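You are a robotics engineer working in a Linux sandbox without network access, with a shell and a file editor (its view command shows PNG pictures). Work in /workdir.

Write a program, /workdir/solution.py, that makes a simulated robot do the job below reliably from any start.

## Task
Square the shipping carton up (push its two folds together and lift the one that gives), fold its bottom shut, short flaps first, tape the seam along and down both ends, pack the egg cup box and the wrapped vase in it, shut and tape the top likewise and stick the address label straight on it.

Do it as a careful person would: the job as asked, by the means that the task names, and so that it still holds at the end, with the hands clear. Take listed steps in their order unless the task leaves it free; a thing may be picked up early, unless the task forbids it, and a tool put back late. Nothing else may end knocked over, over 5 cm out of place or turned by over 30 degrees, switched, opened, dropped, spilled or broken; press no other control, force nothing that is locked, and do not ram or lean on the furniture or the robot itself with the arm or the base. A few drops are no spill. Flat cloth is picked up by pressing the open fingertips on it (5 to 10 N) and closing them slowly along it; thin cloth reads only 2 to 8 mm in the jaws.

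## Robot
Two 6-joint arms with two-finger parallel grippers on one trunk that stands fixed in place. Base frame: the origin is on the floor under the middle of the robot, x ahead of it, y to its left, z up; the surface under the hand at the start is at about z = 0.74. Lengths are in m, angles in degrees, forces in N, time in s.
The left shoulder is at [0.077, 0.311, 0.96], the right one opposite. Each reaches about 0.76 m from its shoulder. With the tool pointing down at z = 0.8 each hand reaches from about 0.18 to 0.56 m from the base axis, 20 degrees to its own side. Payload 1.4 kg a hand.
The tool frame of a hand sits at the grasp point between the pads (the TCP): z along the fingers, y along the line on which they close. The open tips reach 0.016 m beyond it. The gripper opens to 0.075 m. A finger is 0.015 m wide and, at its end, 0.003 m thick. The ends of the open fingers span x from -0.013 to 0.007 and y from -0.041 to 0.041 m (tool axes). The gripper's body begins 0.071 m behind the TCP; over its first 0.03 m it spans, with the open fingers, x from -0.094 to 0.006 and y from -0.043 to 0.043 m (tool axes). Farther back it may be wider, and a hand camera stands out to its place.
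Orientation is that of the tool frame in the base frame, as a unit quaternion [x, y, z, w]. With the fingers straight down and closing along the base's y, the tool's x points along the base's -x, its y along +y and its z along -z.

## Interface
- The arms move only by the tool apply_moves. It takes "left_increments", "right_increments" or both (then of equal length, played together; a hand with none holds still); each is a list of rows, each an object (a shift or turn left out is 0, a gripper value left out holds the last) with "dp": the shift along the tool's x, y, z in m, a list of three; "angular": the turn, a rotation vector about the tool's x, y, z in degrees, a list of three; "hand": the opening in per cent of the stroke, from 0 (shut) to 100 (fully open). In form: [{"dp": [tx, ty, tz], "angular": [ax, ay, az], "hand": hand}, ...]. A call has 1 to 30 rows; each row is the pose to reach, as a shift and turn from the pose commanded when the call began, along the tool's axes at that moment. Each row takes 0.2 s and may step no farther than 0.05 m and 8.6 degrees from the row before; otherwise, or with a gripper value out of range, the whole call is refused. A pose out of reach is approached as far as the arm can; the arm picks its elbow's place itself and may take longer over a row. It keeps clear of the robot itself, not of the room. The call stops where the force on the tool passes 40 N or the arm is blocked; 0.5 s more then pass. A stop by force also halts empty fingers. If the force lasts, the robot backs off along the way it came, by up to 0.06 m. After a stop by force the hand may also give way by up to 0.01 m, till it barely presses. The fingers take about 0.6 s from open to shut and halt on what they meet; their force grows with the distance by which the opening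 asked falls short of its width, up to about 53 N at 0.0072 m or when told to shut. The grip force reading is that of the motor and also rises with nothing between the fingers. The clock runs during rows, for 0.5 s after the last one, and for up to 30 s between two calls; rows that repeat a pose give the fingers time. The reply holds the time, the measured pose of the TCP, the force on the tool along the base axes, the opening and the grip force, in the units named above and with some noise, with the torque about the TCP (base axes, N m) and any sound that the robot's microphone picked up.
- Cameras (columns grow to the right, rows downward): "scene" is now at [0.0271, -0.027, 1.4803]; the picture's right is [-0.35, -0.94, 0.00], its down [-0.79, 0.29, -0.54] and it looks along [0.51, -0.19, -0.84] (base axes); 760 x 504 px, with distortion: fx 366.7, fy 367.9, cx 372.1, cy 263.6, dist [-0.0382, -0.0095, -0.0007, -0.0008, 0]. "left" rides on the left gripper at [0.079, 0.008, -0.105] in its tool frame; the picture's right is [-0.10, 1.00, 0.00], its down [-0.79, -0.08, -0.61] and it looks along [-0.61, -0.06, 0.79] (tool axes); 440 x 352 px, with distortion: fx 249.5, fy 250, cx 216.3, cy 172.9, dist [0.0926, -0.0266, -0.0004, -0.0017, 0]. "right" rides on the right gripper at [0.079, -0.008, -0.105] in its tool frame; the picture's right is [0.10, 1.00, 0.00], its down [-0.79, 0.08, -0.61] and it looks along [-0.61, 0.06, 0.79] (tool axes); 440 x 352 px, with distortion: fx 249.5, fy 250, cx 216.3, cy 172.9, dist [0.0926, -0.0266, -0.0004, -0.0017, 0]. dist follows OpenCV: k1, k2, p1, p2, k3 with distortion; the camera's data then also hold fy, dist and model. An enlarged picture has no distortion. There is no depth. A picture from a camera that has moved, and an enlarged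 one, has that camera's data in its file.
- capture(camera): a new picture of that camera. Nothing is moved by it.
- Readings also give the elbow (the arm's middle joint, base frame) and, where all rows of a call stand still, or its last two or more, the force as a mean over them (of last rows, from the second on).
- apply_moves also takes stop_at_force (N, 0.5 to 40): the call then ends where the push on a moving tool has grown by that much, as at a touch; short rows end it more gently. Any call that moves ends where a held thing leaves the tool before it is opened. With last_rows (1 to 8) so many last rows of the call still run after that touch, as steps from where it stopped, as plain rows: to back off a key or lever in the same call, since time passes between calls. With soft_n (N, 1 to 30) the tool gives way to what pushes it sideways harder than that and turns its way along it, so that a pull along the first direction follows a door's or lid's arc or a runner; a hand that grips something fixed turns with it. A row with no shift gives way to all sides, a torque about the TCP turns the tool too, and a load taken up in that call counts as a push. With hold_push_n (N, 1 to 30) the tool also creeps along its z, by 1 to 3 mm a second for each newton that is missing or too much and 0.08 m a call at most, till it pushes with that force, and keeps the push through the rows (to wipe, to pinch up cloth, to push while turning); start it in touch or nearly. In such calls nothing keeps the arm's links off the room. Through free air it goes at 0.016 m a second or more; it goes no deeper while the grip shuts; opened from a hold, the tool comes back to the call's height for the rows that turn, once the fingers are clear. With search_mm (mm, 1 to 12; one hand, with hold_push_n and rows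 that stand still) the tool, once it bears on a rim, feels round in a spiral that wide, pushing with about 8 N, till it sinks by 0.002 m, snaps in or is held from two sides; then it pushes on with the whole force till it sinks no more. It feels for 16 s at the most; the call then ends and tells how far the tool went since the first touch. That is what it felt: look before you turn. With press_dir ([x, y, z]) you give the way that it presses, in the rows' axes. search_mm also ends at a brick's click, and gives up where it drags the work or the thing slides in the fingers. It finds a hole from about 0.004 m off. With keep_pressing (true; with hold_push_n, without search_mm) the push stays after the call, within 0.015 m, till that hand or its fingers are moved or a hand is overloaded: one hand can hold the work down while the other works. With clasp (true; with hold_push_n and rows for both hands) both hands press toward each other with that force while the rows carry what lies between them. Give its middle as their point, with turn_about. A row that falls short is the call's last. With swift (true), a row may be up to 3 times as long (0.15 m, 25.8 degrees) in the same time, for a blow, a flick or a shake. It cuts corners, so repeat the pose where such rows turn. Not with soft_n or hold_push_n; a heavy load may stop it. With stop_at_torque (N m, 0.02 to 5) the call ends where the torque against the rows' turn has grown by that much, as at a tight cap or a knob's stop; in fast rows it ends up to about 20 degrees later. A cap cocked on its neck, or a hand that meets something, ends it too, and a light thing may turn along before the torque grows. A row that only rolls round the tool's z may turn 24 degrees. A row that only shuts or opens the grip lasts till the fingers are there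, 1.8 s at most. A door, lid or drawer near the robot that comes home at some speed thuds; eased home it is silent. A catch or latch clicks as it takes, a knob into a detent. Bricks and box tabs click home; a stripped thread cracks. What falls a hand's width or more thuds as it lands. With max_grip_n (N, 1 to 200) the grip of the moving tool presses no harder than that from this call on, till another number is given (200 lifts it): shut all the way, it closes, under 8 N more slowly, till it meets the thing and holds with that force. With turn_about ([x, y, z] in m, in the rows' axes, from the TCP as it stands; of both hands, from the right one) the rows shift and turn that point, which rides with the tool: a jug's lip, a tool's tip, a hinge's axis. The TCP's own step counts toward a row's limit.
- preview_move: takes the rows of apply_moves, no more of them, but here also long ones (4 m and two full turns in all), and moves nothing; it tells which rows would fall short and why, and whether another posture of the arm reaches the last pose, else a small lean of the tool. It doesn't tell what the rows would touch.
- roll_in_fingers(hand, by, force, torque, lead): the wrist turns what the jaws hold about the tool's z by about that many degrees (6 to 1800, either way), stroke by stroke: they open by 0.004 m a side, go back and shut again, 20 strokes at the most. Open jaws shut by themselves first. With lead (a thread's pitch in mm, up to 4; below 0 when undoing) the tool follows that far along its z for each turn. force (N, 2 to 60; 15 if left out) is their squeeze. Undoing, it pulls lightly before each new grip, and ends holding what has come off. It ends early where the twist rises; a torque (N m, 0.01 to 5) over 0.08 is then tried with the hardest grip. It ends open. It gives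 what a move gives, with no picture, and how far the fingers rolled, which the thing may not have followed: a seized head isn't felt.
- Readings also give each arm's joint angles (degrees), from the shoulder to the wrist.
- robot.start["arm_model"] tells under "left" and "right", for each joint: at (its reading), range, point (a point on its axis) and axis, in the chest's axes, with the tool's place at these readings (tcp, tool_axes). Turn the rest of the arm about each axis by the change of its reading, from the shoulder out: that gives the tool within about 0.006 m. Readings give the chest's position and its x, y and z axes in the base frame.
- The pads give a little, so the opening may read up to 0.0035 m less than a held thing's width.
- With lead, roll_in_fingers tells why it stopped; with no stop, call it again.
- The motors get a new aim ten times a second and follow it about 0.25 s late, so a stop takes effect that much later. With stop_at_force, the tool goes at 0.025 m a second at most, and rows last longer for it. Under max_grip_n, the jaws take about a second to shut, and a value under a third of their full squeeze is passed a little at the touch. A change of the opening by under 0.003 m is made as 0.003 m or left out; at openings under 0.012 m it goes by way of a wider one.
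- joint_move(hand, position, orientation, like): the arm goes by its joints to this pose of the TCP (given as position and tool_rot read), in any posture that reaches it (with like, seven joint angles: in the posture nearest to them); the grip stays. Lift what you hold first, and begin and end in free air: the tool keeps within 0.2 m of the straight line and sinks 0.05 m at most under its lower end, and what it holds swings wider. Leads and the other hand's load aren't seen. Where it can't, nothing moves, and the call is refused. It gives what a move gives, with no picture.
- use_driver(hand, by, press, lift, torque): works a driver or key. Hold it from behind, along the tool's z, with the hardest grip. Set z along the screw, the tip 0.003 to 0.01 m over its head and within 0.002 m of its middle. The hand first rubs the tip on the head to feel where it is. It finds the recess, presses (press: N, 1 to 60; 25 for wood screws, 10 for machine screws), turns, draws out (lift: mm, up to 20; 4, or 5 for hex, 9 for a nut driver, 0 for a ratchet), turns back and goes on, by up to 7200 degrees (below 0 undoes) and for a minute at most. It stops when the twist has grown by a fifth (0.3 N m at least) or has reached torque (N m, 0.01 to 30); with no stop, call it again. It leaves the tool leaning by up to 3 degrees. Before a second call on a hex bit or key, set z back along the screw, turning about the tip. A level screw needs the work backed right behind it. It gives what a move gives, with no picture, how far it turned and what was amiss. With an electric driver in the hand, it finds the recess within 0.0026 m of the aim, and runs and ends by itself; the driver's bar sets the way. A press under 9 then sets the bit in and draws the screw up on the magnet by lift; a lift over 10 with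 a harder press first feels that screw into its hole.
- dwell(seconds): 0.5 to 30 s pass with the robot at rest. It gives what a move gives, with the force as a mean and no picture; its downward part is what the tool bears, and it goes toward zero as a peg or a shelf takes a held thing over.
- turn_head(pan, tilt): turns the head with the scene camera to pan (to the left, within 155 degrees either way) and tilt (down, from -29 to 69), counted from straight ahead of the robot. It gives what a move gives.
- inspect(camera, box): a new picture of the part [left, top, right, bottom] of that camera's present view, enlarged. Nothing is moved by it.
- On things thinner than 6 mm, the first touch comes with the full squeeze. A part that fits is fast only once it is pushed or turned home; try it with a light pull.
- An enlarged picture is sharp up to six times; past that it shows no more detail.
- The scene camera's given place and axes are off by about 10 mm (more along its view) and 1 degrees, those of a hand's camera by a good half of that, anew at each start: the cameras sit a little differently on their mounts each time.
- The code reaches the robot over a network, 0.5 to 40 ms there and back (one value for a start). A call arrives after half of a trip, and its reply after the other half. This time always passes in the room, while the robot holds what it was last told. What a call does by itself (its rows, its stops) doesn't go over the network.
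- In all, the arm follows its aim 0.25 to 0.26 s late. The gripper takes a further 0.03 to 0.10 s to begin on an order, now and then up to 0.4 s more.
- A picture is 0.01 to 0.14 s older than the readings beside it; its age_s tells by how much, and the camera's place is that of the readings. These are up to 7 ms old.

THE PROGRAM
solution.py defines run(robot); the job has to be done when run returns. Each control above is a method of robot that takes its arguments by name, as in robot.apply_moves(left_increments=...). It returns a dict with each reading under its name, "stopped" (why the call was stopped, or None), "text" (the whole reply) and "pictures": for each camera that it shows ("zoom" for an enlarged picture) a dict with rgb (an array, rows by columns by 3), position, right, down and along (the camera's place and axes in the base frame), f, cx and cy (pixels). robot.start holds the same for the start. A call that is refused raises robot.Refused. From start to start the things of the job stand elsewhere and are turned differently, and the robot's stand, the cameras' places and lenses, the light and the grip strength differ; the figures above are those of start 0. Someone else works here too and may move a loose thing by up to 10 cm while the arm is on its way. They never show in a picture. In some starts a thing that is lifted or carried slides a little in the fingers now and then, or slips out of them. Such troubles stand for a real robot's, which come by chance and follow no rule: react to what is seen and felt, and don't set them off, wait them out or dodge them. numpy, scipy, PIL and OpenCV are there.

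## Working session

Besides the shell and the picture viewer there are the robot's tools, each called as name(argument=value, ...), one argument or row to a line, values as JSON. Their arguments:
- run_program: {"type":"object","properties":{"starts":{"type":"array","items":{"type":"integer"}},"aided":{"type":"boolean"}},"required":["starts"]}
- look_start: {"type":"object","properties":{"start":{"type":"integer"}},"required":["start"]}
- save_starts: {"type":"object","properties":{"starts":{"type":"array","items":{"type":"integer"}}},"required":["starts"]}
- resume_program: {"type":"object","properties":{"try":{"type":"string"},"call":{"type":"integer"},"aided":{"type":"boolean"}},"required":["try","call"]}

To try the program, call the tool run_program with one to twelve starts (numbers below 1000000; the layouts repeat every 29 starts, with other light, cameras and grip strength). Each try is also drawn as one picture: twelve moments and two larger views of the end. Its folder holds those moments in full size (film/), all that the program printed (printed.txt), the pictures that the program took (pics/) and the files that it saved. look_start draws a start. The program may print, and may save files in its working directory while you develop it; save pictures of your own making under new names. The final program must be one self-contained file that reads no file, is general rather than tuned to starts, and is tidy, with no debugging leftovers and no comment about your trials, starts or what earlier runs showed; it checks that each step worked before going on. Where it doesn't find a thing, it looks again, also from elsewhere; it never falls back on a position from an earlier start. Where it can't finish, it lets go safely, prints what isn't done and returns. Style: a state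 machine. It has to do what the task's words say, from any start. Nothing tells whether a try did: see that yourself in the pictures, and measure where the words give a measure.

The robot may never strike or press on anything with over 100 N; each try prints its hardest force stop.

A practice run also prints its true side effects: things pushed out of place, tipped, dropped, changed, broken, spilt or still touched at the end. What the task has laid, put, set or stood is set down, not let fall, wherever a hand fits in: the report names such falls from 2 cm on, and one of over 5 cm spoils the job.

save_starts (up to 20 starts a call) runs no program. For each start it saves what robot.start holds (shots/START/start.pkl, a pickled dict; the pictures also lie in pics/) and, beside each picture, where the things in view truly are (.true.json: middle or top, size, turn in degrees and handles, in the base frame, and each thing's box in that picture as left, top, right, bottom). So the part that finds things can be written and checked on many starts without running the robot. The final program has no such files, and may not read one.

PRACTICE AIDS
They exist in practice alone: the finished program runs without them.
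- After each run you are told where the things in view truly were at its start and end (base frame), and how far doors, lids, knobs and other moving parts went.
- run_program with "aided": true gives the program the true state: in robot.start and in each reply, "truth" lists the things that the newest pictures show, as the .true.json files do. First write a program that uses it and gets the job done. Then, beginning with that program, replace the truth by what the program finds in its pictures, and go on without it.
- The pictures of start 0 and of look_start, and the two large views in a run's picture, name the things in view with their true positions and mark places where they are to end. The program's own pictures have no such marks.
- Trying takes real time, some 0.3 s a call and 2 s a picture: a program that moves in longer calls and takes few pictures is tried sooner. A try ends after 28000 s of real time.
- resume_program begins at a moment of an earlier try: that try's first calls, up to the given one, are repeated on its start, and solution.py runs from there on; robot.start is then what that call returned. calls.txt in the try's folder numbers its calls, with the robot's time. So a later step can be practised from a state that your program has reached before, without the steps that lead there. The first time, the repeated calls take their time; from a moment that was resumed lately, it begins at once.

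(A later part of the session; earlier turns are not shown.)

```bash
cd /workdir; cat dev/src/45_things.py dev/src/48_eyes.py
```

```text
# ------------------------------------------------------------------------ the things of the job

LONG, SHORT, HEIGHT, FLAP, CARD = 0.2, 0.14, 0.106, 0.07, 0.0037


def cuboid(centre, axes, size, chamfer=0.0):
    signs = np.array(list(itertools.product((-1, 1), repeat=3)))
    halves = np.asarray(size) / 2 - chamfer * (1 - np.eye(3))
    return centre + np.vstack([signs * half for half in halves]) @ axes.T


class Placed:
    """Something on the table: a point of it, its yaw and its level axes ex and ey."""

    def __init__(self, x, y, yaw):
        self.point, self.yaw = np.array([x, y, TABLE]), yaw
        self.ex, self.ey = heading(yaw), heading(yaw + 90)

    def at(self, along=0.0, across=0.0, up=0.0):
        return self.point + along * self.ex + across * self.ey + up * Z

    def toward(self, other, part):
        """The place this part of the way to another one."""
        point = self.point + part * (other.point - self.point)
        return Placed(*point[:2], self.yaw + part * wrap(other.yaw - self.yaw))

    def near(self, other, shift, turn):
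        return norm(other.point - self.point) < shift and abs(wrap(other.yaw - self.yaw)) < turn


class Tube(Placed):
    """The carton lying on its front wall, flat or opened by `angle`.

    Its point is the middle of the fold that stays on the table; ex runs over the front wall to
    the other fold and the bottom flaps lie toward -ey.
    """

    def __init__(self, x, y, yaw, angle=2):
        super().__init__(x, y, yaw)
        self.angle = angle
        self.centre = self.at((LONG + SHORT * cos(angle)) / 2)

    def shape(self):
        side = cos(self.angle) * self.ex + sin(self.angle) * Z
        fold, walls, flaps = self.at(up=CARD), [], []
        for way, length in ((self.ex, LONG), (side, SHORT), (-self.ex, LONG), (-side, SHORT)):
            outer = fold + CARD * np.cross(self.ey, way)
            for part, more, half in ((walls, 0.002, HEIGHT / 2), (flaps, -0.002, HEIGHT / 2 + FLAP)):
                part += [outer + along * way + across * self.ey
                         for along in (-more, length + more) for across in (-half, half)]
            fold = fold + length * way
        return [walls, flaps]


class Box(Placed):
    """The standing carton, with its long walls along ex and its front wall toward -ey.

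    `high` is the height of the upper hinges.  The upper flaps (short at -ex and +ex, long at -ey
    and +ey) are folded in by `flaps`, and the short walls are out of square by `skew`.
    """

    ON_FLAPS, ON_BOTTOM = 0.179, 0.110

    def __init__(self, x, y, yaw, high, skew=0.0, flaps=(0, 0, 0, 0)):
        super().__init__(x, y, yaw)
        self.high, self.skew, self.flaps = high, skew, tuple(flaps)

    def changed(self, place=None, flaps=None):
        place = place or self
        return Box(*place.point[:2], place.yaw, self.high, self.skew, flaps or self.flaps)

    def shape(self):
        along, across = (LONG / 2 + 0.002) * self.ex, (SHORT / 2 + 0.002) * heading(self.yaw + 90 + self.skew)
        parts = [[self.at(up=up) + a * along + b * across
                  for up in (0, self.high) for a in (-1, 1) for b in (-1, 1)]]
        hinges = ((-along, across), (along, across), (-across, along), (across, along))
        for (out, half), angle in zip(hinges, self.flaps):
            way = cos(angle) * Z - sin(angle) * unit(out)
            parts.append([self.at(up=self.high) + out + end * 0.97 * half + r * way
                          for end in (-1, 1) for r in (0, FLAP)])
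        return parts


Ware = collections.namedtuple("Ware", "name colour size chamfer")
EGG_BOX = Ware("egg cup box", PINK, (0.1, 0.054, 0.046), 0.0)
VASE = Ware("wrapped vase", MINT, (0.125, 0.046, 0.044), 0.007)


class Item(Placed):
    """One of the wares, lying with its length along ex."""

    def __init__(self, ware, x, y, yaw, floor=0.0):
        super().__init__(x, y, yaw)
        self.ware, self.centre = ware, self.at(up=floor + ware.size[2] / 2)

    def shape(self):
        return [cuboid(self.centre, rot(Z, self.yaw), self.ware.size, self.ware.chamfer)]


class Label(Placed):
    """The address label, its red band toward ex; it bends in three strips."""

    LENGTH, WIDTH, STRIP, ON_FEEDER = 0.114, 0.076, 0.038, 0.075

    def __init__(self, x, y, yaw, high=ON_FEEDER):
        super().__init__(x, y, yaw)
        self.centre = self.at(up=high)

    def shape(self):
        return [cuboid(self.centre, rot(Z, self.yaw), (self.LENGTH, self.WIDTH, 0))]

    def feeder_corners(self):
        return cuboid(self.at(0.026), rot(Z, self.yaw), (0.118, 0.12, 0))


class Gun(Placed):
    """The tape gun lying on its side; its point is under the roll and its handle runs along ex."""

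    RADIUS, MIDDLE, TOP = 0.055, 0.029, 0.054
    ROLLER = np.array([-0.106, 0.061, 0])
    HUB = np.array([0.038 * heading(a) + 0.025 * Z for a in range(0, 360, 20)])
    HANDLE = cuboid(np.array([0.129, 0.026, 0]), np.eye(3), (0.118, 0.02, 0.032), 0.002)

    @classmethod
    def red_parts(cls, origin, axes):
        return [origin + part @ axes.T for part in (cls.HUB, cls.HANDLE)]

    def __init__(self, x, y, yaw):
        super().__init__(x, y, yaw)
        self.centre = self.at(0.035, 0.009)

    def shape(self):
        return self.red_parts(self.at(up=self.MIDDLE), rot(Z, self.yaw))


class HeldGun:
    """The tape gun in the tool's axes: how far out its roll is, how deep it sits, how it has swung."""

    OUT = 0.095

    def __init__(self, out=OUT, deep=0.0, swing=0.0):
        self.values, self.swing = (out, deep, swing), rot(Y, swing)
        self.origin, self.axes = deep * Z + self.swing @ (out, -0.024, 0), self.swing @ np.diag([-1, 1, -1])
        self.roller = self.origin + self.axes @ Gun.ROLLER

    def shape(self, arm):
        return Gun.red_parts(arm.at(self.origin), arm.axes @ self.axes)


# ------------------------------------------------------------------------------ finding things

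class Eyes:
    """Takes pictures and finds the things of the job in them."""

    TILT = 57
    PANS = (0, 20, -20)

    def __init__(self, rig):
        self.rig, self.pan, self.backdrop = rig, None, None
        self.lenses = {name: (shot["f"], shot["cx"], shot["cy"], *shot["rgb"].shape[1::-1])
                       for name, shot in rig.robot.start["pictures"].items()}
        self.mounts, self.greys = {name: np.zeros(6) for name in self.lenses}, {}

    def picture(self, arm=None, box=None):
        camera = arm.name if arm else "scene"
        box = box or [0, 0, *self.lenses[camera][3:]]
        shot = self.rig.call("inspect", camera=camera, box=box)["pictures"]["zoom"]
        if camera not in self.greys:
            self.greys[camera] = table_grey(shot["rgb"])
        picture = Picture(shot, self.greys[camera], arm)
        picture.place(self.mounts[camera])
        if not arm:
            picture.hide(link for arm in self.rig.arms for link in arm.links())
        return picture

    def overview(self, pan=0):
        if pan != self.pan:
            self.rig.call("turn_head", pan=pan, tilt=self.TILT)
        picture = self.picture()
        self.pan, self.head = pan, picture.given
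        return picture

    def look(self, point, size):
        """An enlarged picture from the head, `size` wide at the point."""
        f, cx, cy, width, height = self.lenses["scene"]
        x, y, z = (point - self.head[0]) @ self.head[1]
        half = min(size * f / z / width, 1) * np.array([width, height]) / 2
        middle = np.clip([cx + f * x / z, cy + f * y / z], half, [width, height] - half)
        return self.picture(box=[int(value) for value in (*(middle - half), *(middle + half))])

    def search(self, name, guesses, measure):
        """Try the guesses that an overview gives, turning the head if none of them holds."""
        for pan in self.PANS:
            for guess in itertools.islice(guesses(self.overview(pan)), 3):
                found = measure(guess)
                if found:
                    if pan:
                        self.overview()
                    return found
        self.overview()
        raise Trouble(f"the {name} is not to be seen")

    @staticmethod
    def patches(picture, mask, high, length, width):
        """The patches on the table that are of about this size, the likeliest first."""
        def misfit(blob):
            return abs(np.log(max(blob.length, 1e-3) / length)) + abs(np.log(max(blob.width, 1e-3) / width))

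        return sorted((blob for blob in picture.blobs(mask, TABLE + high)
                       if 0.1 < blob.centre[0] < 1 and abs(blob.centre[1]) < 0.8 and misfit(blob) < 1),
                      key=misfit)

    # The carton

    def card(self, picture):
        score = picture.coloured(BROWN)
        if self.backdrop and not picture.arm:
            score[picture.borrow(*self.backdrop)] = 0
        return score

    def note_backdrop(self, flat):
        """Remember what else is brown, so that it is not taken for the carton."""
        picture = self.overview()
        other = (picture.coloured(BROWN) > 0) > cv2.dilate(picture.outline(flat.shape()), disc(4))
        self.backdrop = picture.matrix, cv2.dilate(other.astype(np.uint8), disc(3))

    def measure_tube(self, guess, free=True):
        picture = self.look(guess.centre + 0.04 * Z, 0.7)
        score, fits = self.card(picture), []
        for angle in (guess.angle, 2, 45, 85) if free else (guess.angle,):
            fits.append(picture.fit(score, lambda *values: Tube(*values).shape(),
                                    (*guess.point[:2], guess.yaw, angle), (0.03, 0.03, 10, 15 if free else 0.1)))
        fit = max(fits, key=lambda fit: fit.fill - fit.spill)
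        if fit.fill < 0.9 or fit.spill > 0.15:
            return None
        tube = Tube(*fit.values)
        return tube if free else self.right_way_round(picture, tube)

    @staticmethod
    def right_way_round(picture, flat):
        """The slits between the flaps of a flat carton show which fold is which."""
        def slit(along):
            across = np.r_[np.linspace(-0.11, -0.065, 12), np.linspace(0.065, 0.11, 12)]
            values = picture.sample(picture.value, np.array(
                [[flat.at(along + step, side, 0.011) for side in across]
                 for step in np.linspace(-0.01, 0.01, 21)]))
            return np.mean(1 - values.min(0) / np.median(values, axis=0))

        if slit(SHORT) > slit(LONG):
            return flat
        return Tube(*flat.at(LONG + SHORT)[:2], wrap(flat.yaw + 180))

    def find_flat(self):
        def guesses(picture):
            for blob in self.patches(picture, self.card(picture) > 0, 0.007, 0.345, 0.25):
                yield Tube(*(blob.centre - 0.17 * heading(blob.yaw))[:2], blob.yaw)

        return self.search("flat carton", guesses, lambda guess: self.measure_tube(guess, free=False))

    def find_tube(self, guess):
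        """The lying carton, however far it is open."""
        def guesses(picture):
            for blob in self.patches(picture, self.card(picture) > 0, 0.05, 0.33, 0.3):
                yield Tube(*(guess.point + blob.centre - guess.centre)[:2], guess.yaw, guess.angle)

        return self.measure_tube(guess) or self.search("carton", guesses, self.measure_tube)

    def measure_box(self, guess):
        def box(x, y, yaw, skew, *flaps):
            return Box(x, y, yaw, guess.high, skew, flaps)

        picture = self.look(guess.at(up=0.11), 0.62)
        score = self.card(picture)
        fit = picture.fit(score, lambda *values: box(*values, guess.skew, *guess.flaps).shape(),
                          (*guess.point[:2], guess.yaw), (0.03, 0.03, 15))
        fit = picture.fit(score, lambda *values: box(*values).shape(),
                          (*fit.values, guess.skew, *guess.flaps), (0.006, 0.006, 4, 3, 14, 14, 14, 14))
        return box(*fit.values) if fit.fill > 0.85 and fit.spill < 0.15 else None

    def find_box(self, guess):
        def guesses(picture):
            for blob in self.patches(picture, self.card(picture) > 0, guess.high / 2, 0.26, 0.22)[:1]:
                for turn in (0, 45, -45):
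                    yield Box(*blob.centre[:2], guess.yaw + turn, guess.high, guess.skew, guess.flaps)

        return self.measure_box(guess) or self.search("standing carton", guesses, self.measure_box)

    # The wares, the label and the tape gun

    @staticmethod
    def wrapping(picture, ware):
        score = picture.coloured(ware.colour)
        if ware is VASE:
            score[picture.coloured(BROWN) > -0.5] = 0
        return score

    def item_guesses(self, picture, ware):
        mask = cv2.morphologyEx((self.wrapping(picture, ware) > 0).astype(np.uint8), cv2.MORPH_OPEN, disc(2))
        if ware is VASE:
            reach = 0.028 * picture.scale(picture.on_plane(np.array(picture.shape[::-1]) / 2, TABLE))
            band = (picture.coloured(BROWN) > -0.5) & (cv2.dilate(mask, disc(reach)) > 0)
            mask = cv2.morphologyEx(mask | band, cv2.MORPH_CLOSE, disc(2))
        for blob in self.patches(picture, mask, 0.025, ware.size[0] + 0.01, ware.size[1] + 0.015):
            yield Item(ware, *blob.centre[:2], blob.yaw)

    def measure_item(self, guess, picture=None):
        ware = guess.ware
        picture = picture or self.look(guess.centre, 0.35)
        score = self.wrapping(picture, ware)
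        fit = max((picture.fit(score, lambda *values: Item(ware, *values).shape(),
                               (*guess.point[:2], guess.yaw + turn), (0.015, 0.015, 20), prior=3)
                   for turn in (0, 60, -60)), key=lambda fit: fit.fill - fit.spill)
        return Item(ware, *fit.values) if fit.fill > 0.72 and fit.spill < 0.2 else None

    def find_item(self, ware):
        return self.search(ware.name, lambda picture: self.item_guesses(picture, ware), self.measure_item)

    def item_under(self, arm, guess):
        """The item as the camera of a hand above it sees it, or None."""
        picture = self.picture(arm)
        for guess in itertools.chain([guess], self.item_guesses(picture, guess.ware)):
            found = self.measure_item(guess, picture)
            if found:
                return found
        return None

    @staticmethod
    def paper(picture, point):
        score = np.maximum(picture.white(), picture.coloured(RED))
        return cv2.morphologyEx(score, cv2.MORPH_CLOSE, disc(0.007 * picture.scale(point)))

    def measure_label(self, guess):
        picture, high = self.look(guess.centre, 0.3), guess.centre[2] - TABLE
        fit = picture.fit(self.paper(picture, guess.centre), lambda *values: Label(*values, high).shape(),
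                          (*guess.point[:2], guess.yaw), (0.015, 0.015, 10), prior=3)
        if fit.fill < 0.88 or fit.spill > 0.2:
            return None
        label = Label(*fit.values, high)
        near, far = picture.sample(picture.coloured(RED), np.array(
            [[label.at(along, across, high) for across in np.linspace(-0.032, 0.032, 17)]
             for along in (-0.05, 0.05)])).mean(1)
        return label if far > near else Label(*label.point[:2], wrap(label.yaw + 180), high)

    def find_label(self):
        def guesses(picture):
            mask = self.paper(picture, np.array([0.45, 0, TABLE])) > 0
            for blob in self.patches(picture, mask, Label.ON_FEEDER, Label.LENGTH, Label.WIDTH):
                yield Label(*blob.centre[:2], blob.yaw)

        return self.search("label", guesses, self.measure_label)

    def measure_gun(self, guess):
        picture = self.look(guess.at(0.05, 0, 0.04), 0.5)
        fit = picture.fit(picture.coloured(RED), lambda *values: Gun(*values).shape(),
                          (*guess.point[:2], guess.yaw), (0.015, 0.015, 8), prior=3)
        return Gun(*fit.values) if fit.fill > 0.8 and fit.spill < 0.25 else None

    def find_gun(self):
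        def guesses(picture):
            score = picture.coloured(RED)
            for hub in self.patches(picture, score > 0, Gun.MIDDLE + 0.025, 0.076, 0.076):
                yield max((Gun(*hub.centre[:2], yaw) for yaw in range(-180, 180, 6)),
                          key=lambda gun: (score * picture.outline(gun.shape())).sum())

        return self.search("tape gun", guesses, self.measure_gun)

    def gun_in_hand(self, arm, guess):
        """How the hand holds the tape gun, or None if it is not seen there."""
        picture = self.look(arm.at(guess.origin / 2), 0.45)
        fit = picture.fit(picture.coloured(RED), lambda *values: HeldGun(*values).shape(arm),
                          guess.values, (0.015, 0.005, 6), prior=10)
        return HeldGun(*fit.values) if fit.fill > 0.4 and fit.spill < 0.25 else None


class Calibration:
    """Works out how the cameras sit on their mounts and how far the arms are off their readings.

    It uses the rim of the flat carton as all three cameras see it, and the shut fingertips.
    """

    SPREADS = np.r_[0.01, 0.01, 0.015, 1, 1, 1, 0.03, 0.03, 5,
                    np.tile([0.005, 0.005, 0.007, 0.6, 0.6, 0.6,
                             0.2, 0.3, 0.5, 3, 2, 2.5, 0.003, 0.003, 0.0015], 2)]
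    # Points on the rim of the upper face (along, across, up), and the way out from each.
    RIM, OUT = np.array(
        [[(along, side * 0.123, 0.0074 + min(along, SHORT) * sin(2)), side * Y]
         for side in (-1, 1) for along in np.linspace(0.02, 0.32, 10)]
        + [[(0.17 + side * (0.172 if abs(across) < 0.05 else 0.168), across, 0.01 + side * 0.0025), side * X]
           for side in (-1, 1) for across in (-0.11, -0.09, -0.07, -0.03, 0, 0.03, 0.07, 0.09, 0.11)]
    ).transpose(1, 0, 2)

    def __init__(self, eyes, flat):
        self.eyes, self.guess, self.views, self.rims, self.tips = eyes, flat, [], [], []

    def add_carton(self, picture):
        card = self.eyes.card(picture)
        face = (card > 0) & (picture.outline(self.guess.shape()) > 0)
        if face.any():
            lit = ramp(10 * picture.value / np.median(picture.value[face]) - 7.5)
            self.views.append((picture, np.where(picture.hidden, 0, np.minimum(card, lit))))

    def add_tip(self, picture, arm):
        offset = finger_offset(picture, arm)
        if offset is not None:
            self.tips.append((picture, arm, arm.reading, picture.project(arm.at(TIP)) + offset))

    def trace(self, picture, score, reach):
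        """Which points of the rim show within this reach of their place, and at which pixels."""
        axes, steps = rot(Z, self.flat.yaw), np.arange(-reach, reach, 0.0005)
        lines = self.flat.point + (self.RIM[:, None] + steps[:, None] * self.OUT[:, None]) @ axes.T
        found = {}
        for index, profile in enumerate(picture.sample(score, lines)):
            edge = np.argmax(np.cumsum(profile))
            if (12 <= edge < len(steps) - 12 and profile[edge - 12:edge - 5].min() > 0.5
                    and profile[edge + 6:edge + 13].max() < -0.5):
                found[index] = picture.project(lines[index, edge:edge + 2].mean(0))
        return picture, list(found), np.reshape(list(found.values()), (-1, 2))

    def apply(self, steps):
        """Set these errors, and give how far the sightings are then off, in millimetres."""
        values, mounts = steps * self.SPREADS, self.eyes.mounts
        mounts["scene"] = values[:6]
        for arm, own in zip(self.eyes.rig.arms, values[9:].reshape(2, -1)):
            mounts[arm.name] = own[:6]
            arm.calibrate(own[6:12], own[12:])
        for picture in {sighting[0] for sighting in self.views + self.tips}:
            picture.place(mounts[picture.arm.name if picture.arm else "scene"])
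        self.flat = Tube(*(values[6:9] + (*self.guess.point[:2], self.guess.yaw)))
        misses = [[]]
        for picture, indices, pixels in self.rims:
            seen = picture.on_plane(pixels, TABLE + self.RIM[indices, 2:]) - self.flat.point
            misses.append(((seen @ rot(Z, self.flat.yaw) - self.RIM[indices]) * self.OUT[indices]).sum(1))
        for picture, arm, reading, pixel in self.tips:
            position, axes = arm.true_pose(reading)
            tip = position + axes @ TIP
            misses.append((picture.project(tip) - pixel) / picture.scale(tip))
        return 1000 * np.concatenate(misses)

    def solve(self):
        """Apply the errors that fit best; False, with none applied, if the sightings disagree."""
        def residuals(steps):
            misses = self.apply(steps)
            return np.r_[misses / (1 + (misses / 2) ** 2) ** 0.3, steps]

        steps = none = np.zeros(len(self.SPREADS))
        self.apply(steps)
        for reach in (0.06, 0.02, 0.012):
            self.rims = [self.trace(picture, score, reach) for picture, score in self.views]
            steps = least_squares(residuals, steps, diff_step=1e-4, ftol=1e-4).x
            misses = np.abs(self.apply(steps))
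        good = (sum(len(indices) > 12 for _, indices, _ in self.rims) >= 3 and len(self.tips) >= 4
                and np.percentile(misses, 80) < 3)
        if not good:
            self.apply(none)
        return good
```

```bash
cd /workdir; cat dev/src/60_flaps.py dev/src/70_tape.py dev/src/80_label.py
```

```text
# ------------------------------------------------------------------- skills: the standing carton

def fold_short_flaps(rig, box, hold):
    """Bend both short flaps far in, so that they spring back level; the lesser angle reached."""
    point = np.array([0.003, 0, 0.016])

    def hinge(arm):
        return box.at(-arm.side * LONG / 2, -arm.side * 0.004, box.high)

    def tips(angle, force=0.0, off=0.0, up=0.0):
        pitch, leg = np.interp(angle, (0, 90, 130), (40, 55, 60)), {}
        for arm in rig.arms:
            inward = arm.side * box.ex
            along, onto = sin(angle) * inward + cos(angle) * Z, cos(angle) * inward - sin(angle) * Z
            axes = frame(cos(14) * (cos(pitch) * inward - sin(pitch) * Z) + sin(14) * box.ey,
                         x=-sin(pitch) * inward - cos(pitch) * Z)
            leg[arm] = Goal(hinge(arm) + 0.045 * along - (0.004 + off) * onto + up * Z, axes, 0, force * onto, point)
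        return leg

    rig.fly(tips(0, 0, 0.05, 0.04))
    rig.move(tips(0, 0, 0.02))
    rig.settle(*rig.arms)
    rig.move(tips(0), speed=0.04)
    rig.track(*[tips(angle, force) for angle, force in (
        (10, 1), (20, 1.5), (30, 2), (45, 2), (60, 2.5), (75, 3), (90, 3), (105, 3), (120, 3.5), (135, 4),
        (150, 4.5), (150, 4.5))], speed=0.04)
    rig.wait(hold)
    reached = min(atan2(arm.side * (arm.at(point) - hinge(arm)) @ box.ex, (arm.at(point) - hinge(arm))[2]) % 360
                  for arm in rig.arms)
    rig.relax()
    rig.move(tips(130, 2), tips(110, 1), tips(90), tips(70, 0, 0.02), tips(30, 0, 0.05, 0.04), speed=0.08)
    rig.rest()
    return reached


def swivel(rig, box, to):
    """Pinch the upright back flap and slide the carton round till it stands as `to` does."""
    arm = rig.left

    def pinch(part, up=0.0, width=None):
        place = box.toward(to, part)
        return {arm: Goal(place.at(-0.03, SHORT / 2 + 0.0015, box.high + 0.05 + up), aim(place.yaw, 42), width)}

    rig.fly(pinch(0, 0.052, 0.053))
    rig.settle(arm)
    rig.track(pinch(0), speed=0.08)
    rig.settle(arm)
    rig.jaws(arm, 0, force=20)
    check_pinched(arm)
    rig.move(*[pinch(part) for part in np.linspace(0, 1, 7)[1:]], speed=0.08, turn=25)
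    rig.settle(arm)
    rig.jaws(arm, 0.045)
    rig.move(pinch(1, 0.055))
    rig.rest(arm)


def fold_long_flaps(rig, box, hold):
    """Fold both long flaps down on the short ones; how far above the hinges the higher tip stayed."""
    def tips(inward, up, force=0.0):
        angle = max(0, atan2(inward, up))
        return {arm: Goal(box.at(0, arm.side * (0.075 + 0.002 * cos(angle) - inward), box.high + 0.003 + up),
                          aim(box.yaw - 48 * arm.side, 35), 0,
                          -force * (arm.side * cos(angle) * box.ey + sin(angle) * Z), TIP) for arm in rig.arms}

    rig.fly(tips(-0.04, 0.1))
    rig.move(tips(-0.025, 0.046))
    rig.settle(*rig.arms)
    rig.track(tips(-0.01, 0.046), tips(0, 0.046), speed=0.04)
    rig.track(tips(0.008, 0.046, 3), tips(0.02, 0.045, 5), tips(0.032, 0.04, 5.5), tips(0.041, 0.031, 5.5),
              tips(0.047, 0.021, 5.5), tips(0.049, 0.011, 5.5), tips(0.049, 0.002, 6), tries=2, speed=0.04)
    rig.move(tips(0.049, 0, 8))
    rig.wait(hold)
    short = max(arm.at(TIP)[2] for arm in rig.arms) - TABLE - box.high
    rig.relax()
    rig.move(tips(0.046, 0.012, 2), tips(0.04, 0.03), tips(0.02, 0.06), tips(-0.04, 0.09), speed=0.08)
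    rig.rest()
    return short


def swing(rig, box, to, force):
    """Take the shut carton between two fingertips and slide it round till it stands as `to` does."""
    def tips(part, off=0.0, press=0.0, up=0.0):
        place = box.toward(to, part)
        return {arm: Goal(place.at(0, arm.side * (0.0765 + off), box.high - 0.055 + up),
                          aim(place.yaw - 58 * arm.side, 40), 0, -arm.side * press * place.ey, TIP)
                for arm in rig.arms}

    rig.fly(tips(0, 0.05, 0, 0.1))
    rig.move(tips(0, 0.025))
    rig.settle(*rig.arms)
    rig.move(tips(0), tips(0, 0, force), speed=0.04)
    rig.track(*[tips(part, 0, force) for part in (0.25, 0.5, 0.75, 1, 1)], speed=0.06, turn=20, bearing=True)
    rig.move(tips(1), tips(1, 0.025), speed=0.05)
    rig.relax()
    rig.move(tips(1, 0.05, 0, 0.1))
    rig.rest()


def turn_over(rig, box):
    """Lift the carton between two fingertips on its long walls and roll it onto its taped bottom."""
    def tip(arm, pitch, high, angle, off=0.0, force=0.0, lean=12):
        way = cos(pitch) * box.ex - sin(pitch) * Z
        return Goal(box.at(0, arm.side * (0.0745 + off), high),
                    frame(sin(lean) * way - arm.side * cos(lean) * box.ey,
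                          x=cos(325 - angle) * box.ex + sin(325 - angle) * Z),
                    0, force * (0.047 * Z - arm.side * box.ey), TIP)

    def room(arm, pitch):
        goals = tip(arm, pitch, before, 0, 0.02), tip(arm, pitch, 0.155, 30), tip(arm, pitch, after, 180, 0.02)
        return min(arm.room(goal.point, goal.axes, TIP) for goal in goals) - abs(pitch - 50) / 20

    def tips(*pose, **more):
        return {arm: tip(arm, pitch, *pose, **more) for arm, pitch in pitches.items()}

    before, after, force = 0.106, 0.075, 9.5
    pitches = {arm: max(range(20, 81, 5), key=lambda pitch: room(arm, pitch)) for arm in rig.arms}
    rig.fly(tips(0.2, 0, 0.05, lean=30))
    rig.move(tips(before + 0.02, 0, 0.025, lean=20), tips(before, 0, 0.015))
    rig.settle(*rig.arms)
    rig.move(tips(before, 0), tips(before, 0, 0, force), speed=0.04)
    rig.move(*[tips(high, angle, 0, force) for high, angle in (
        (0.13, 0), (0.155, 30), (0.155, 90), (0.15, 150), (0.125, 180), (after + 0.015, 180))], speed=0.06, turn=25)
    rig.move(tips(after - 0.002, 180, 0, force), tips(after, 180), tips(after, 180, 0.02), speed=0.04)
    rig.relax()
    rig.move(tips(after + 0.03, 175, 0.04, lean=18), tips(0.2, 120, 0.05, lean=30))
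    rig.rest()

# ------------------------------------------------------------------------------- skills: taping

def lower_tip(width):
    return np.array([0, -width / 2, 0.016])


def at_handle(gun, tilt):
    """The open hand across the gun's handle, its lower fingertip down by the table."""
    point = gun.at(HeldGun.OUT, 0.016 + 0.014 * sin(tilt), 0.013 - 0.014 * cos(tilt))
    return Goal(point, frame(sin(tilt) * gun.ey - cos(tilt) * Z, x=-gun.ex), OPEN, at=lower_tip(OPEN))


def handle_tilt(arm, gun, most=35, room=5):
    """The least tilt at which the hand reaches the handle, or None.

    Up to 35 degrees, the handle turns flat in the jaws when it is lifted.
    """
    for tilt in np.linspace(31, most, 5):
        goal = at_handle(gun, tilt)
        if arm.room(goal.point, goal.axes, goal.at) >= room:
            return tilt
    return None


def drag_gun(rig, gun, shift, turn):
    """Press a fingertip on the roll and slide the gun; pressed off its middle, it turns as it goes."""
    arm, way = rig.right, unit(shift)
    aside = np.clip(turn / (7000 * norm(shift)), -0.04, 0.04) * np.cross(way, Z)
    outward = unit((gun.point - arm.base) * (1, 1, 0))
    lead = shift if way @ outward > 0 else 0
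    goal = arm.first_in_reach([Goal(gun.at(0.004, 0, Gun.TOP) + aside + along * way + lead,
                                    aim(yaw_of(outward), pitch, 90), at=TIP)
                               for along in (-0.022, 0.022, 0.032) for pitch in range(55, 19, -5)], room=4)

    def tip(part, up=0.0, press=0.0, pull=0.0):
        point = goal.point - lead + part * shift + up * (Z - outward / 2)
        return {arm: Goal(point, goal.axes, 0, pull * way - press * Z, TIP)}

    rig.fly(tip(0, 0.08))
    rig.move(tip(0, 0.02))
    rig.settle(arm)
    rig.move(tip(0), tip(0, 0, 7), speed=0.04)
    rig.track(*[tip(part, 0, 7, 3.3) for part in (0.5, 1, 1)], speed=0.04, bearing=True)
    rig.move(tip(1, 0, 7))
    rig.relax()
    rig.move(tip(1), tip(1, 0.08), speed=0.08)
    rig.rest(arm)


def leave_handle(rig, gun):
    arm = rig.right
    point = arm.aimed(lower_tip(0.04)) + 0.002 * Z
    rig.move(*[{arm: Goal(point, width=width, at=lower_tip(width))} for width in (0.045, 0.055, 0.065, OPEN)],
             speed=0.03, max_grip_n=200)
    rig.move(*[{arm: Goal(arm.aimed() - back * gun.ey + up * Z)}
               for back, up in ((0.02, 0.012), (0.05, 0.085), (0.13, 0.18))], speed=0.1)
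    rig.rest(arm)


def lift_gun(rig, gun, tilt):
    arm, goal = rig.right, at_handle(gun, tilt)

    def short_of(back, up):
        return {arm: Goal(goal.point - back * gun.ey + up * Z, goal.axes, OPEN, at=goal.at)}

    rig.fly({arm: Goal([0.5, -0.38, 0.98], aim(0, 45), OPEN)}, short_of(0.055, 0.09))
    rig.move(short_of(0.025, 0.022), speed=0.1)
    rig.settle(arm)
    rig.track(short_of(0.02, 0.004), short_of(0.01, 0.001), short_of(0, 0), tries=2, within=0.003, speed=0.04)
    rig.move(*[{arm: Goal(goal.point, width=width, push=-3 * Z, at=lower_tip(width))}
               for width in (0.066, 0.057, 0.048, 0.042)], speed=0.02)
    rig.jaws(arm, 0)
    if not 0.016 < arm.width < 0.048:
        leave_handle(rig, gun)
        raise Trouble("the fingers missed the tape gun's handle")
    start = arm.aimed()
    arm.weight, arm.weight_at = 3.7, np.array([0.085, -0.018, 0.005])
    rig.go(arm, start + 0.07 * Z - 0.025 * gun.ey, speed=0.06)
    if arm.width > 0.03:
        rig.go(arm, start + 0.004 * Z, speed=0.04)
        arm.weight = 0
        leave_handle(rig, gun)
        raise Trouble("the tape gun's handle does not turn flat in the jaws")
    rig.go(arm, start + 0.15 * Z - 0.07 * gun.ey, speed=0.08)
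    rig.fly({arm: Goal([0.5, -0.25, 1.05], aim(40, 0))})


def lay_gun(rig, held, place, tilt):
    """Stand the gun on the edge of its roll, let it sink onto its side and let go."""
    arm = rig.right
    axes = rot(place.ex, tilt) @ rot(Z, place.yaw) @ held.axes.T
    handle = held.axes.T @ -held.origin + (0, Gun.RADIUS, Gun.MIDDLE)

    def tilted(angle, up=0.0, back=0.0, **more):
        point = place.at(0, -Gun.RADIUS - back, up) + rot(place.ex, angle) @ rot(Z, place.yaw) @ handle
        return {arm: Goal(point, axes, **more)}

    rig.relax()
    rig.fly({arm: Goal([0.45, -0.3, 1.08], aim(30, 0))}, tilted(tilt, 0.1, 0.03))
    rig.settle(arm)
    rig.move(tilted(tilt, 0.035), speed=0.06)
    rig.settle(arm)
    rig.move(tilted(tilt, 0.012), speed=0.03)
    arm.weight = 0
    arm.relax()
    rig.move(tilted(tilt, 0.005, push=Z), speed=0.03)
    rig.jaws(arm, 0, force=6)
    rig.move(tilted(tilt / 2, push=0.5 * Z), tilted(0), speed=0.03)
    leave_handle(rig, place)


class Taping:
    """Rolls tape up the carton's far end, along the seam and down the near end, feeling for the edges.

    The left hand holds the long flaps down, first ahead of the roller and then behind it.
    """

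    RADIUS = 0.0125

    def __init__(self, rig, box, held):
        self.rig, self.box, self.held = rig, box, held

    def roller(self, along, up, lean=0, ahead=0.0, down=0.0):
        """The roller's axle along the seam and above it, the gun leaning ahead and pushing."""
        box = self.box
        return {self.rig.right: Goal(box.at(along, 0, box.high + 0.001 + up),
                                     aim(box.yaw + 90, 0, -lean) @ self.held.swing.T,
                                     push=-ahead * box.ex - down * Z, at=self.held.roller)}

    def where(self):
        offset = self.rig.right.at(self.held.roller) - self.box.at(up=self.box.high + 0.001)
        return offset @ self.box.ex, offset[2]

    def roll(self, *legs, speed=0.03):
        self.rig.track(*legs, speed=speed, turn=20, bearing=True)

    def hold(self, along, across, axes, width):
        rig, arm, point = self.rig, self.rig.left, self.box.at(along, across, self.box.high + 0.003)
        for up in (0.075, 0.04):
            rig.go(arm, point + up * Z, axes, width, at=TIP)
            rig.settle(arm)
        rig.move({arm: Goal(point + 0.015 * Z, at=TIP)}, {arm: Goal(point, push=-14 * Z, at=TIP)}, speed=0.04)

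    def unhold(self):
        arm = self.rig.left
        self.rig.move({arm: Goal(at=TIP)}, {arm: Goal(arm.aimed() + 0.04 * Z)})
        arm.relax()

    def approach(self):
        self.hold(-0.05, 0, aim(self.box.yaw, 50), 0.045)
        self.rig.move(self.roller(0.155, 0.04), by_joints=True)
        self.rig.settle(self.rig.right)

    def up_the_end(self):
        rig, depth = self.rig, 0.048
        rig.track(self.roller(0.145, -depth), speed=0.08)
        rig.settle(rig.right)
        rig.move(self.roller(0.1155, -depth), self.roller(0.1155, -depth, 0, 4), speed=0.03)
        self.roll(self.roller(self.where()[0], -depth, 0, 4.5))
        wall = self.where()[0]
        if abs(wall - 0.1155) > 0.025:
            raise Trouble("the roller does not find the carton's end")
        for up in (-0.036, -0.024, *np.arange(-0.012, 0.045, 0.005)):
            self.roll(self.roller(wall, up, 0, 4.5))
            if self.where()[0] < wall - 0.008:
                break
        else:
            raise Trouble("the roller does not find the carton's edge")
        along, up = self.where()
        along, up = min(along, wall - 0.028), max(up, self.RADIUS)
        rig.move(self.roller(along, up), self.roller(along - 0.003, up, 0, 0, 3),
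                 self.roller(along - 0.008, up, 0, 0, 7), speed=0.03)
        self.roll(*[self.roller(step, up, 0, 0, 7) for step in np.linspace(along - 0.008, 0.015, 4)[1:]], speed=0.04)

    def along_the_seam(self):
        box, axes, up = self.box, aim(self.box.yaw - 33, 40), self.where()[1]
        self.unhold()
        self.rig.go(self.rig.left, box.at(0.04, 0.2, box.high + 0.06), axes, 0, at=TIP)
        self.roll(*[self.roller(along, up, lean, 0, 7)
                    for along, lean in ((-0.01, 12), (-0.035, 25), (-0.06, 38), (-0.083, 50))], speed=0.04)
        self.hold(0.055, 0.01, axes, 0)

    def down_the_end(self):
        rig = self.rig
        edge, top = self.where()
        rig.move(self.roller(edge, top, 55, 0, 4))
        for along in np.arange(edge - 0.006, -0.16, -0.006):
            self.roll(self.roller(along, top, 55, 0, 4))
            if self.where()[1] < top - 0.009:
                break
        along = self.where()[0] - 0.003
        rig.move(self.roller(along, top - 0.02, 55, 0, 2), self.roller(along, top - 0.03, 55, -1, 1),
                 self.roller(along, top - 0.033, 55, -4.5), speed=0.03)
        along, up = self.where()
        if up > top - 0.02:
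            raise Trouble("the roller does not get over the carton's edge")
        self.roll(*[self.roller(along, step, 58, -5)
                    for step in np.linspace(up, top - self.RADIUS - 0.072, 5)[1:]])

    def cut(self):
        """Lean the gun back till its blade takes the tape, and lift both hands off."""
        rig, (along, up) = self.rig, self.where()
        bias = rig.right.bias
        rig.heard("snap")
        for lean in (50, 44, 38, 32, 25, 18):
            self.roll(self.roller(along, up, lean, -5))
            if rig.heard("snap"):
                break
        rig.right.bias = bias
        rig.move(self.roller(along, up, lean), self.roller(along - 0.04, up + 0.01, lean), speed=0.04)
        self.unhold()
        rig.go(rig.left, rig.left.aimed() + 0.15 * Y + 0.04 * Z)
        rig.rest(rig.left)
        rig.move(self.roller(along - 0.04, 0.06, 20), speed=0.1)


# ---------------------------------------------------------------------------- skills: the label

PINCH = 0.014
FIRST_CREASE = np.array([0, 0, 0.016 - PINCH + Label.STRIP])


def under_label(width, roll, deep=PINCH):
    """The point of the lower finger on which the label's edge lies."""
    return np.array([0, -width / 2 * np.sign(roll), 0.016 - deep])


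def raised(far_end, place, angle):
    """Where the crease beside the fingers is, with the label's far end down and the rest raised."""
    return far_end - 2 * Label.STRIP * (cos(angle) * place.ex - sin(angle) * Z)


def peel_label(rig, label):
    """Lift the label's overhanging end with one finger, pinch it and peel the rest off the feeder.

    Tells which way the hand is rolled.
    """
    arm = rig.right
    crease = label.centre - Label.STRIP / 2 * label.ex

    def edge(angle, back=0.0, up=0.0, width=0.042):
        point = crease - Label.STRIP * (cos(angle) * label.ex - sin(angle) * Z) - back * label.ex + up * Z
        return {arm: Goal(point, aim(label.yaw, pitch, roll), width, at=under_label(width, roll))}

    def room(pitch, roll):
        return min(arm.room(label.centre - 0.07 * label.ex + up * Z, aim(label.yaw, pitch, roll)) for up in (0, 0.09))

    pitch, roll = max(itertools.product((40, 45, 50, 55), (90, -90)),
                      key=lambda pose: min(room(*pose), 12) - abs(pose[0] - 43) / 5 - pose[1] / 900)
    rig.fly(edge(0, 0, 0.09))
    rig.move(edge(0, 0.022, 0.02))
    rig.settle(arm)
    rig.track(edge(0, 0.02, -0.005), edge(0, 0, -0.005), speed=0.04)
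    rig.settle(arm, within=0.002)
    rig.track(*[edge(pitch * part) for part in (0.33, 0.66, 0.9)], speed=0.03)
    rig.move(*[edge(pitch * 0.9, width=width) for width in (0.03, 0.02, 0.01, 0)], speed=0.02, max_grip_n=20)
    rig.wait(1)
    far_end = label.centre + (Label.LENGTH / 2 + 0.004) * label.ex
    rig.move(*[{arm: Goal(raised(far_end, label, angle), at=FIRST_CREASE)} for angle in (15, 30, 45)], speed=0.04)
    rig.go(arm, arm.aimed() + 0.06 * Z, speed=0.08)
    return roll


def lay_label(rig, place, roll):
    """Lay the label down from its far end on, pin it with the left hand and let go of it."""
    left, right = rig.arms
    far_end = place.centre + Label.LENGTH / 2 * place.ex

    def lowered(angle, up=0.0):
        return {right: Goal(raised(far_end, place, angle) + up * Z, aim(place.yaw, 35, roll), at=FIRST_CREASE)}

    rig.move(lowered(45, 0.06), by_joints=True)
    rig.track(lowered(45, 0.012), speed=0.06)
    rig.settle(right, within=0.002)
    rig.track(lowered(45), lowered(30, -0.002), lowered(15, -0.004), lowered(0, -0.003), speed=0.03)
    press_on(rig, place, 0.035)
    tip = right.aimed(TIP)
    rig.move(*[{right: Goal(tip, width=width, at=under_label(width, roll, 0))} for width in (0.008, 0.016, 0.024)],
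             speed=0.03, max_grip_n=200)
    rig.go(right, right.aimed() - 0.035 * place.ex + 0.005 * Z, speed=0.03)
    rig.go(right, right.aimed() - 0.02 * place.ex + 0.08 * Z)
    right.relax()
    rig.rest(right)
    for along in (0, -0.04):
        press_on(rig, place, along)
    rig.move({left: Goal(at=TIP)}, {left: Goal(left.aimed() + 0.05 * Z)})
    rig.rest(left)


def press_on(rig, place, along):
    arm, point = rig.left, place.centre + along * place.ex
    rig.go(arm, arm.aimed() + 0.015 * Z)
    rig.fly({arm: Goal(point + 0.03 * Z, aim(place.yaw - 55, 55), 0, at=TIP)})
    rig.settle(arm)
    rig.move({arm: Goal(point, at=TIP)}, {arm: Goal(point, push=-6 * Z, at=TIP)}, speed=0.04)
```

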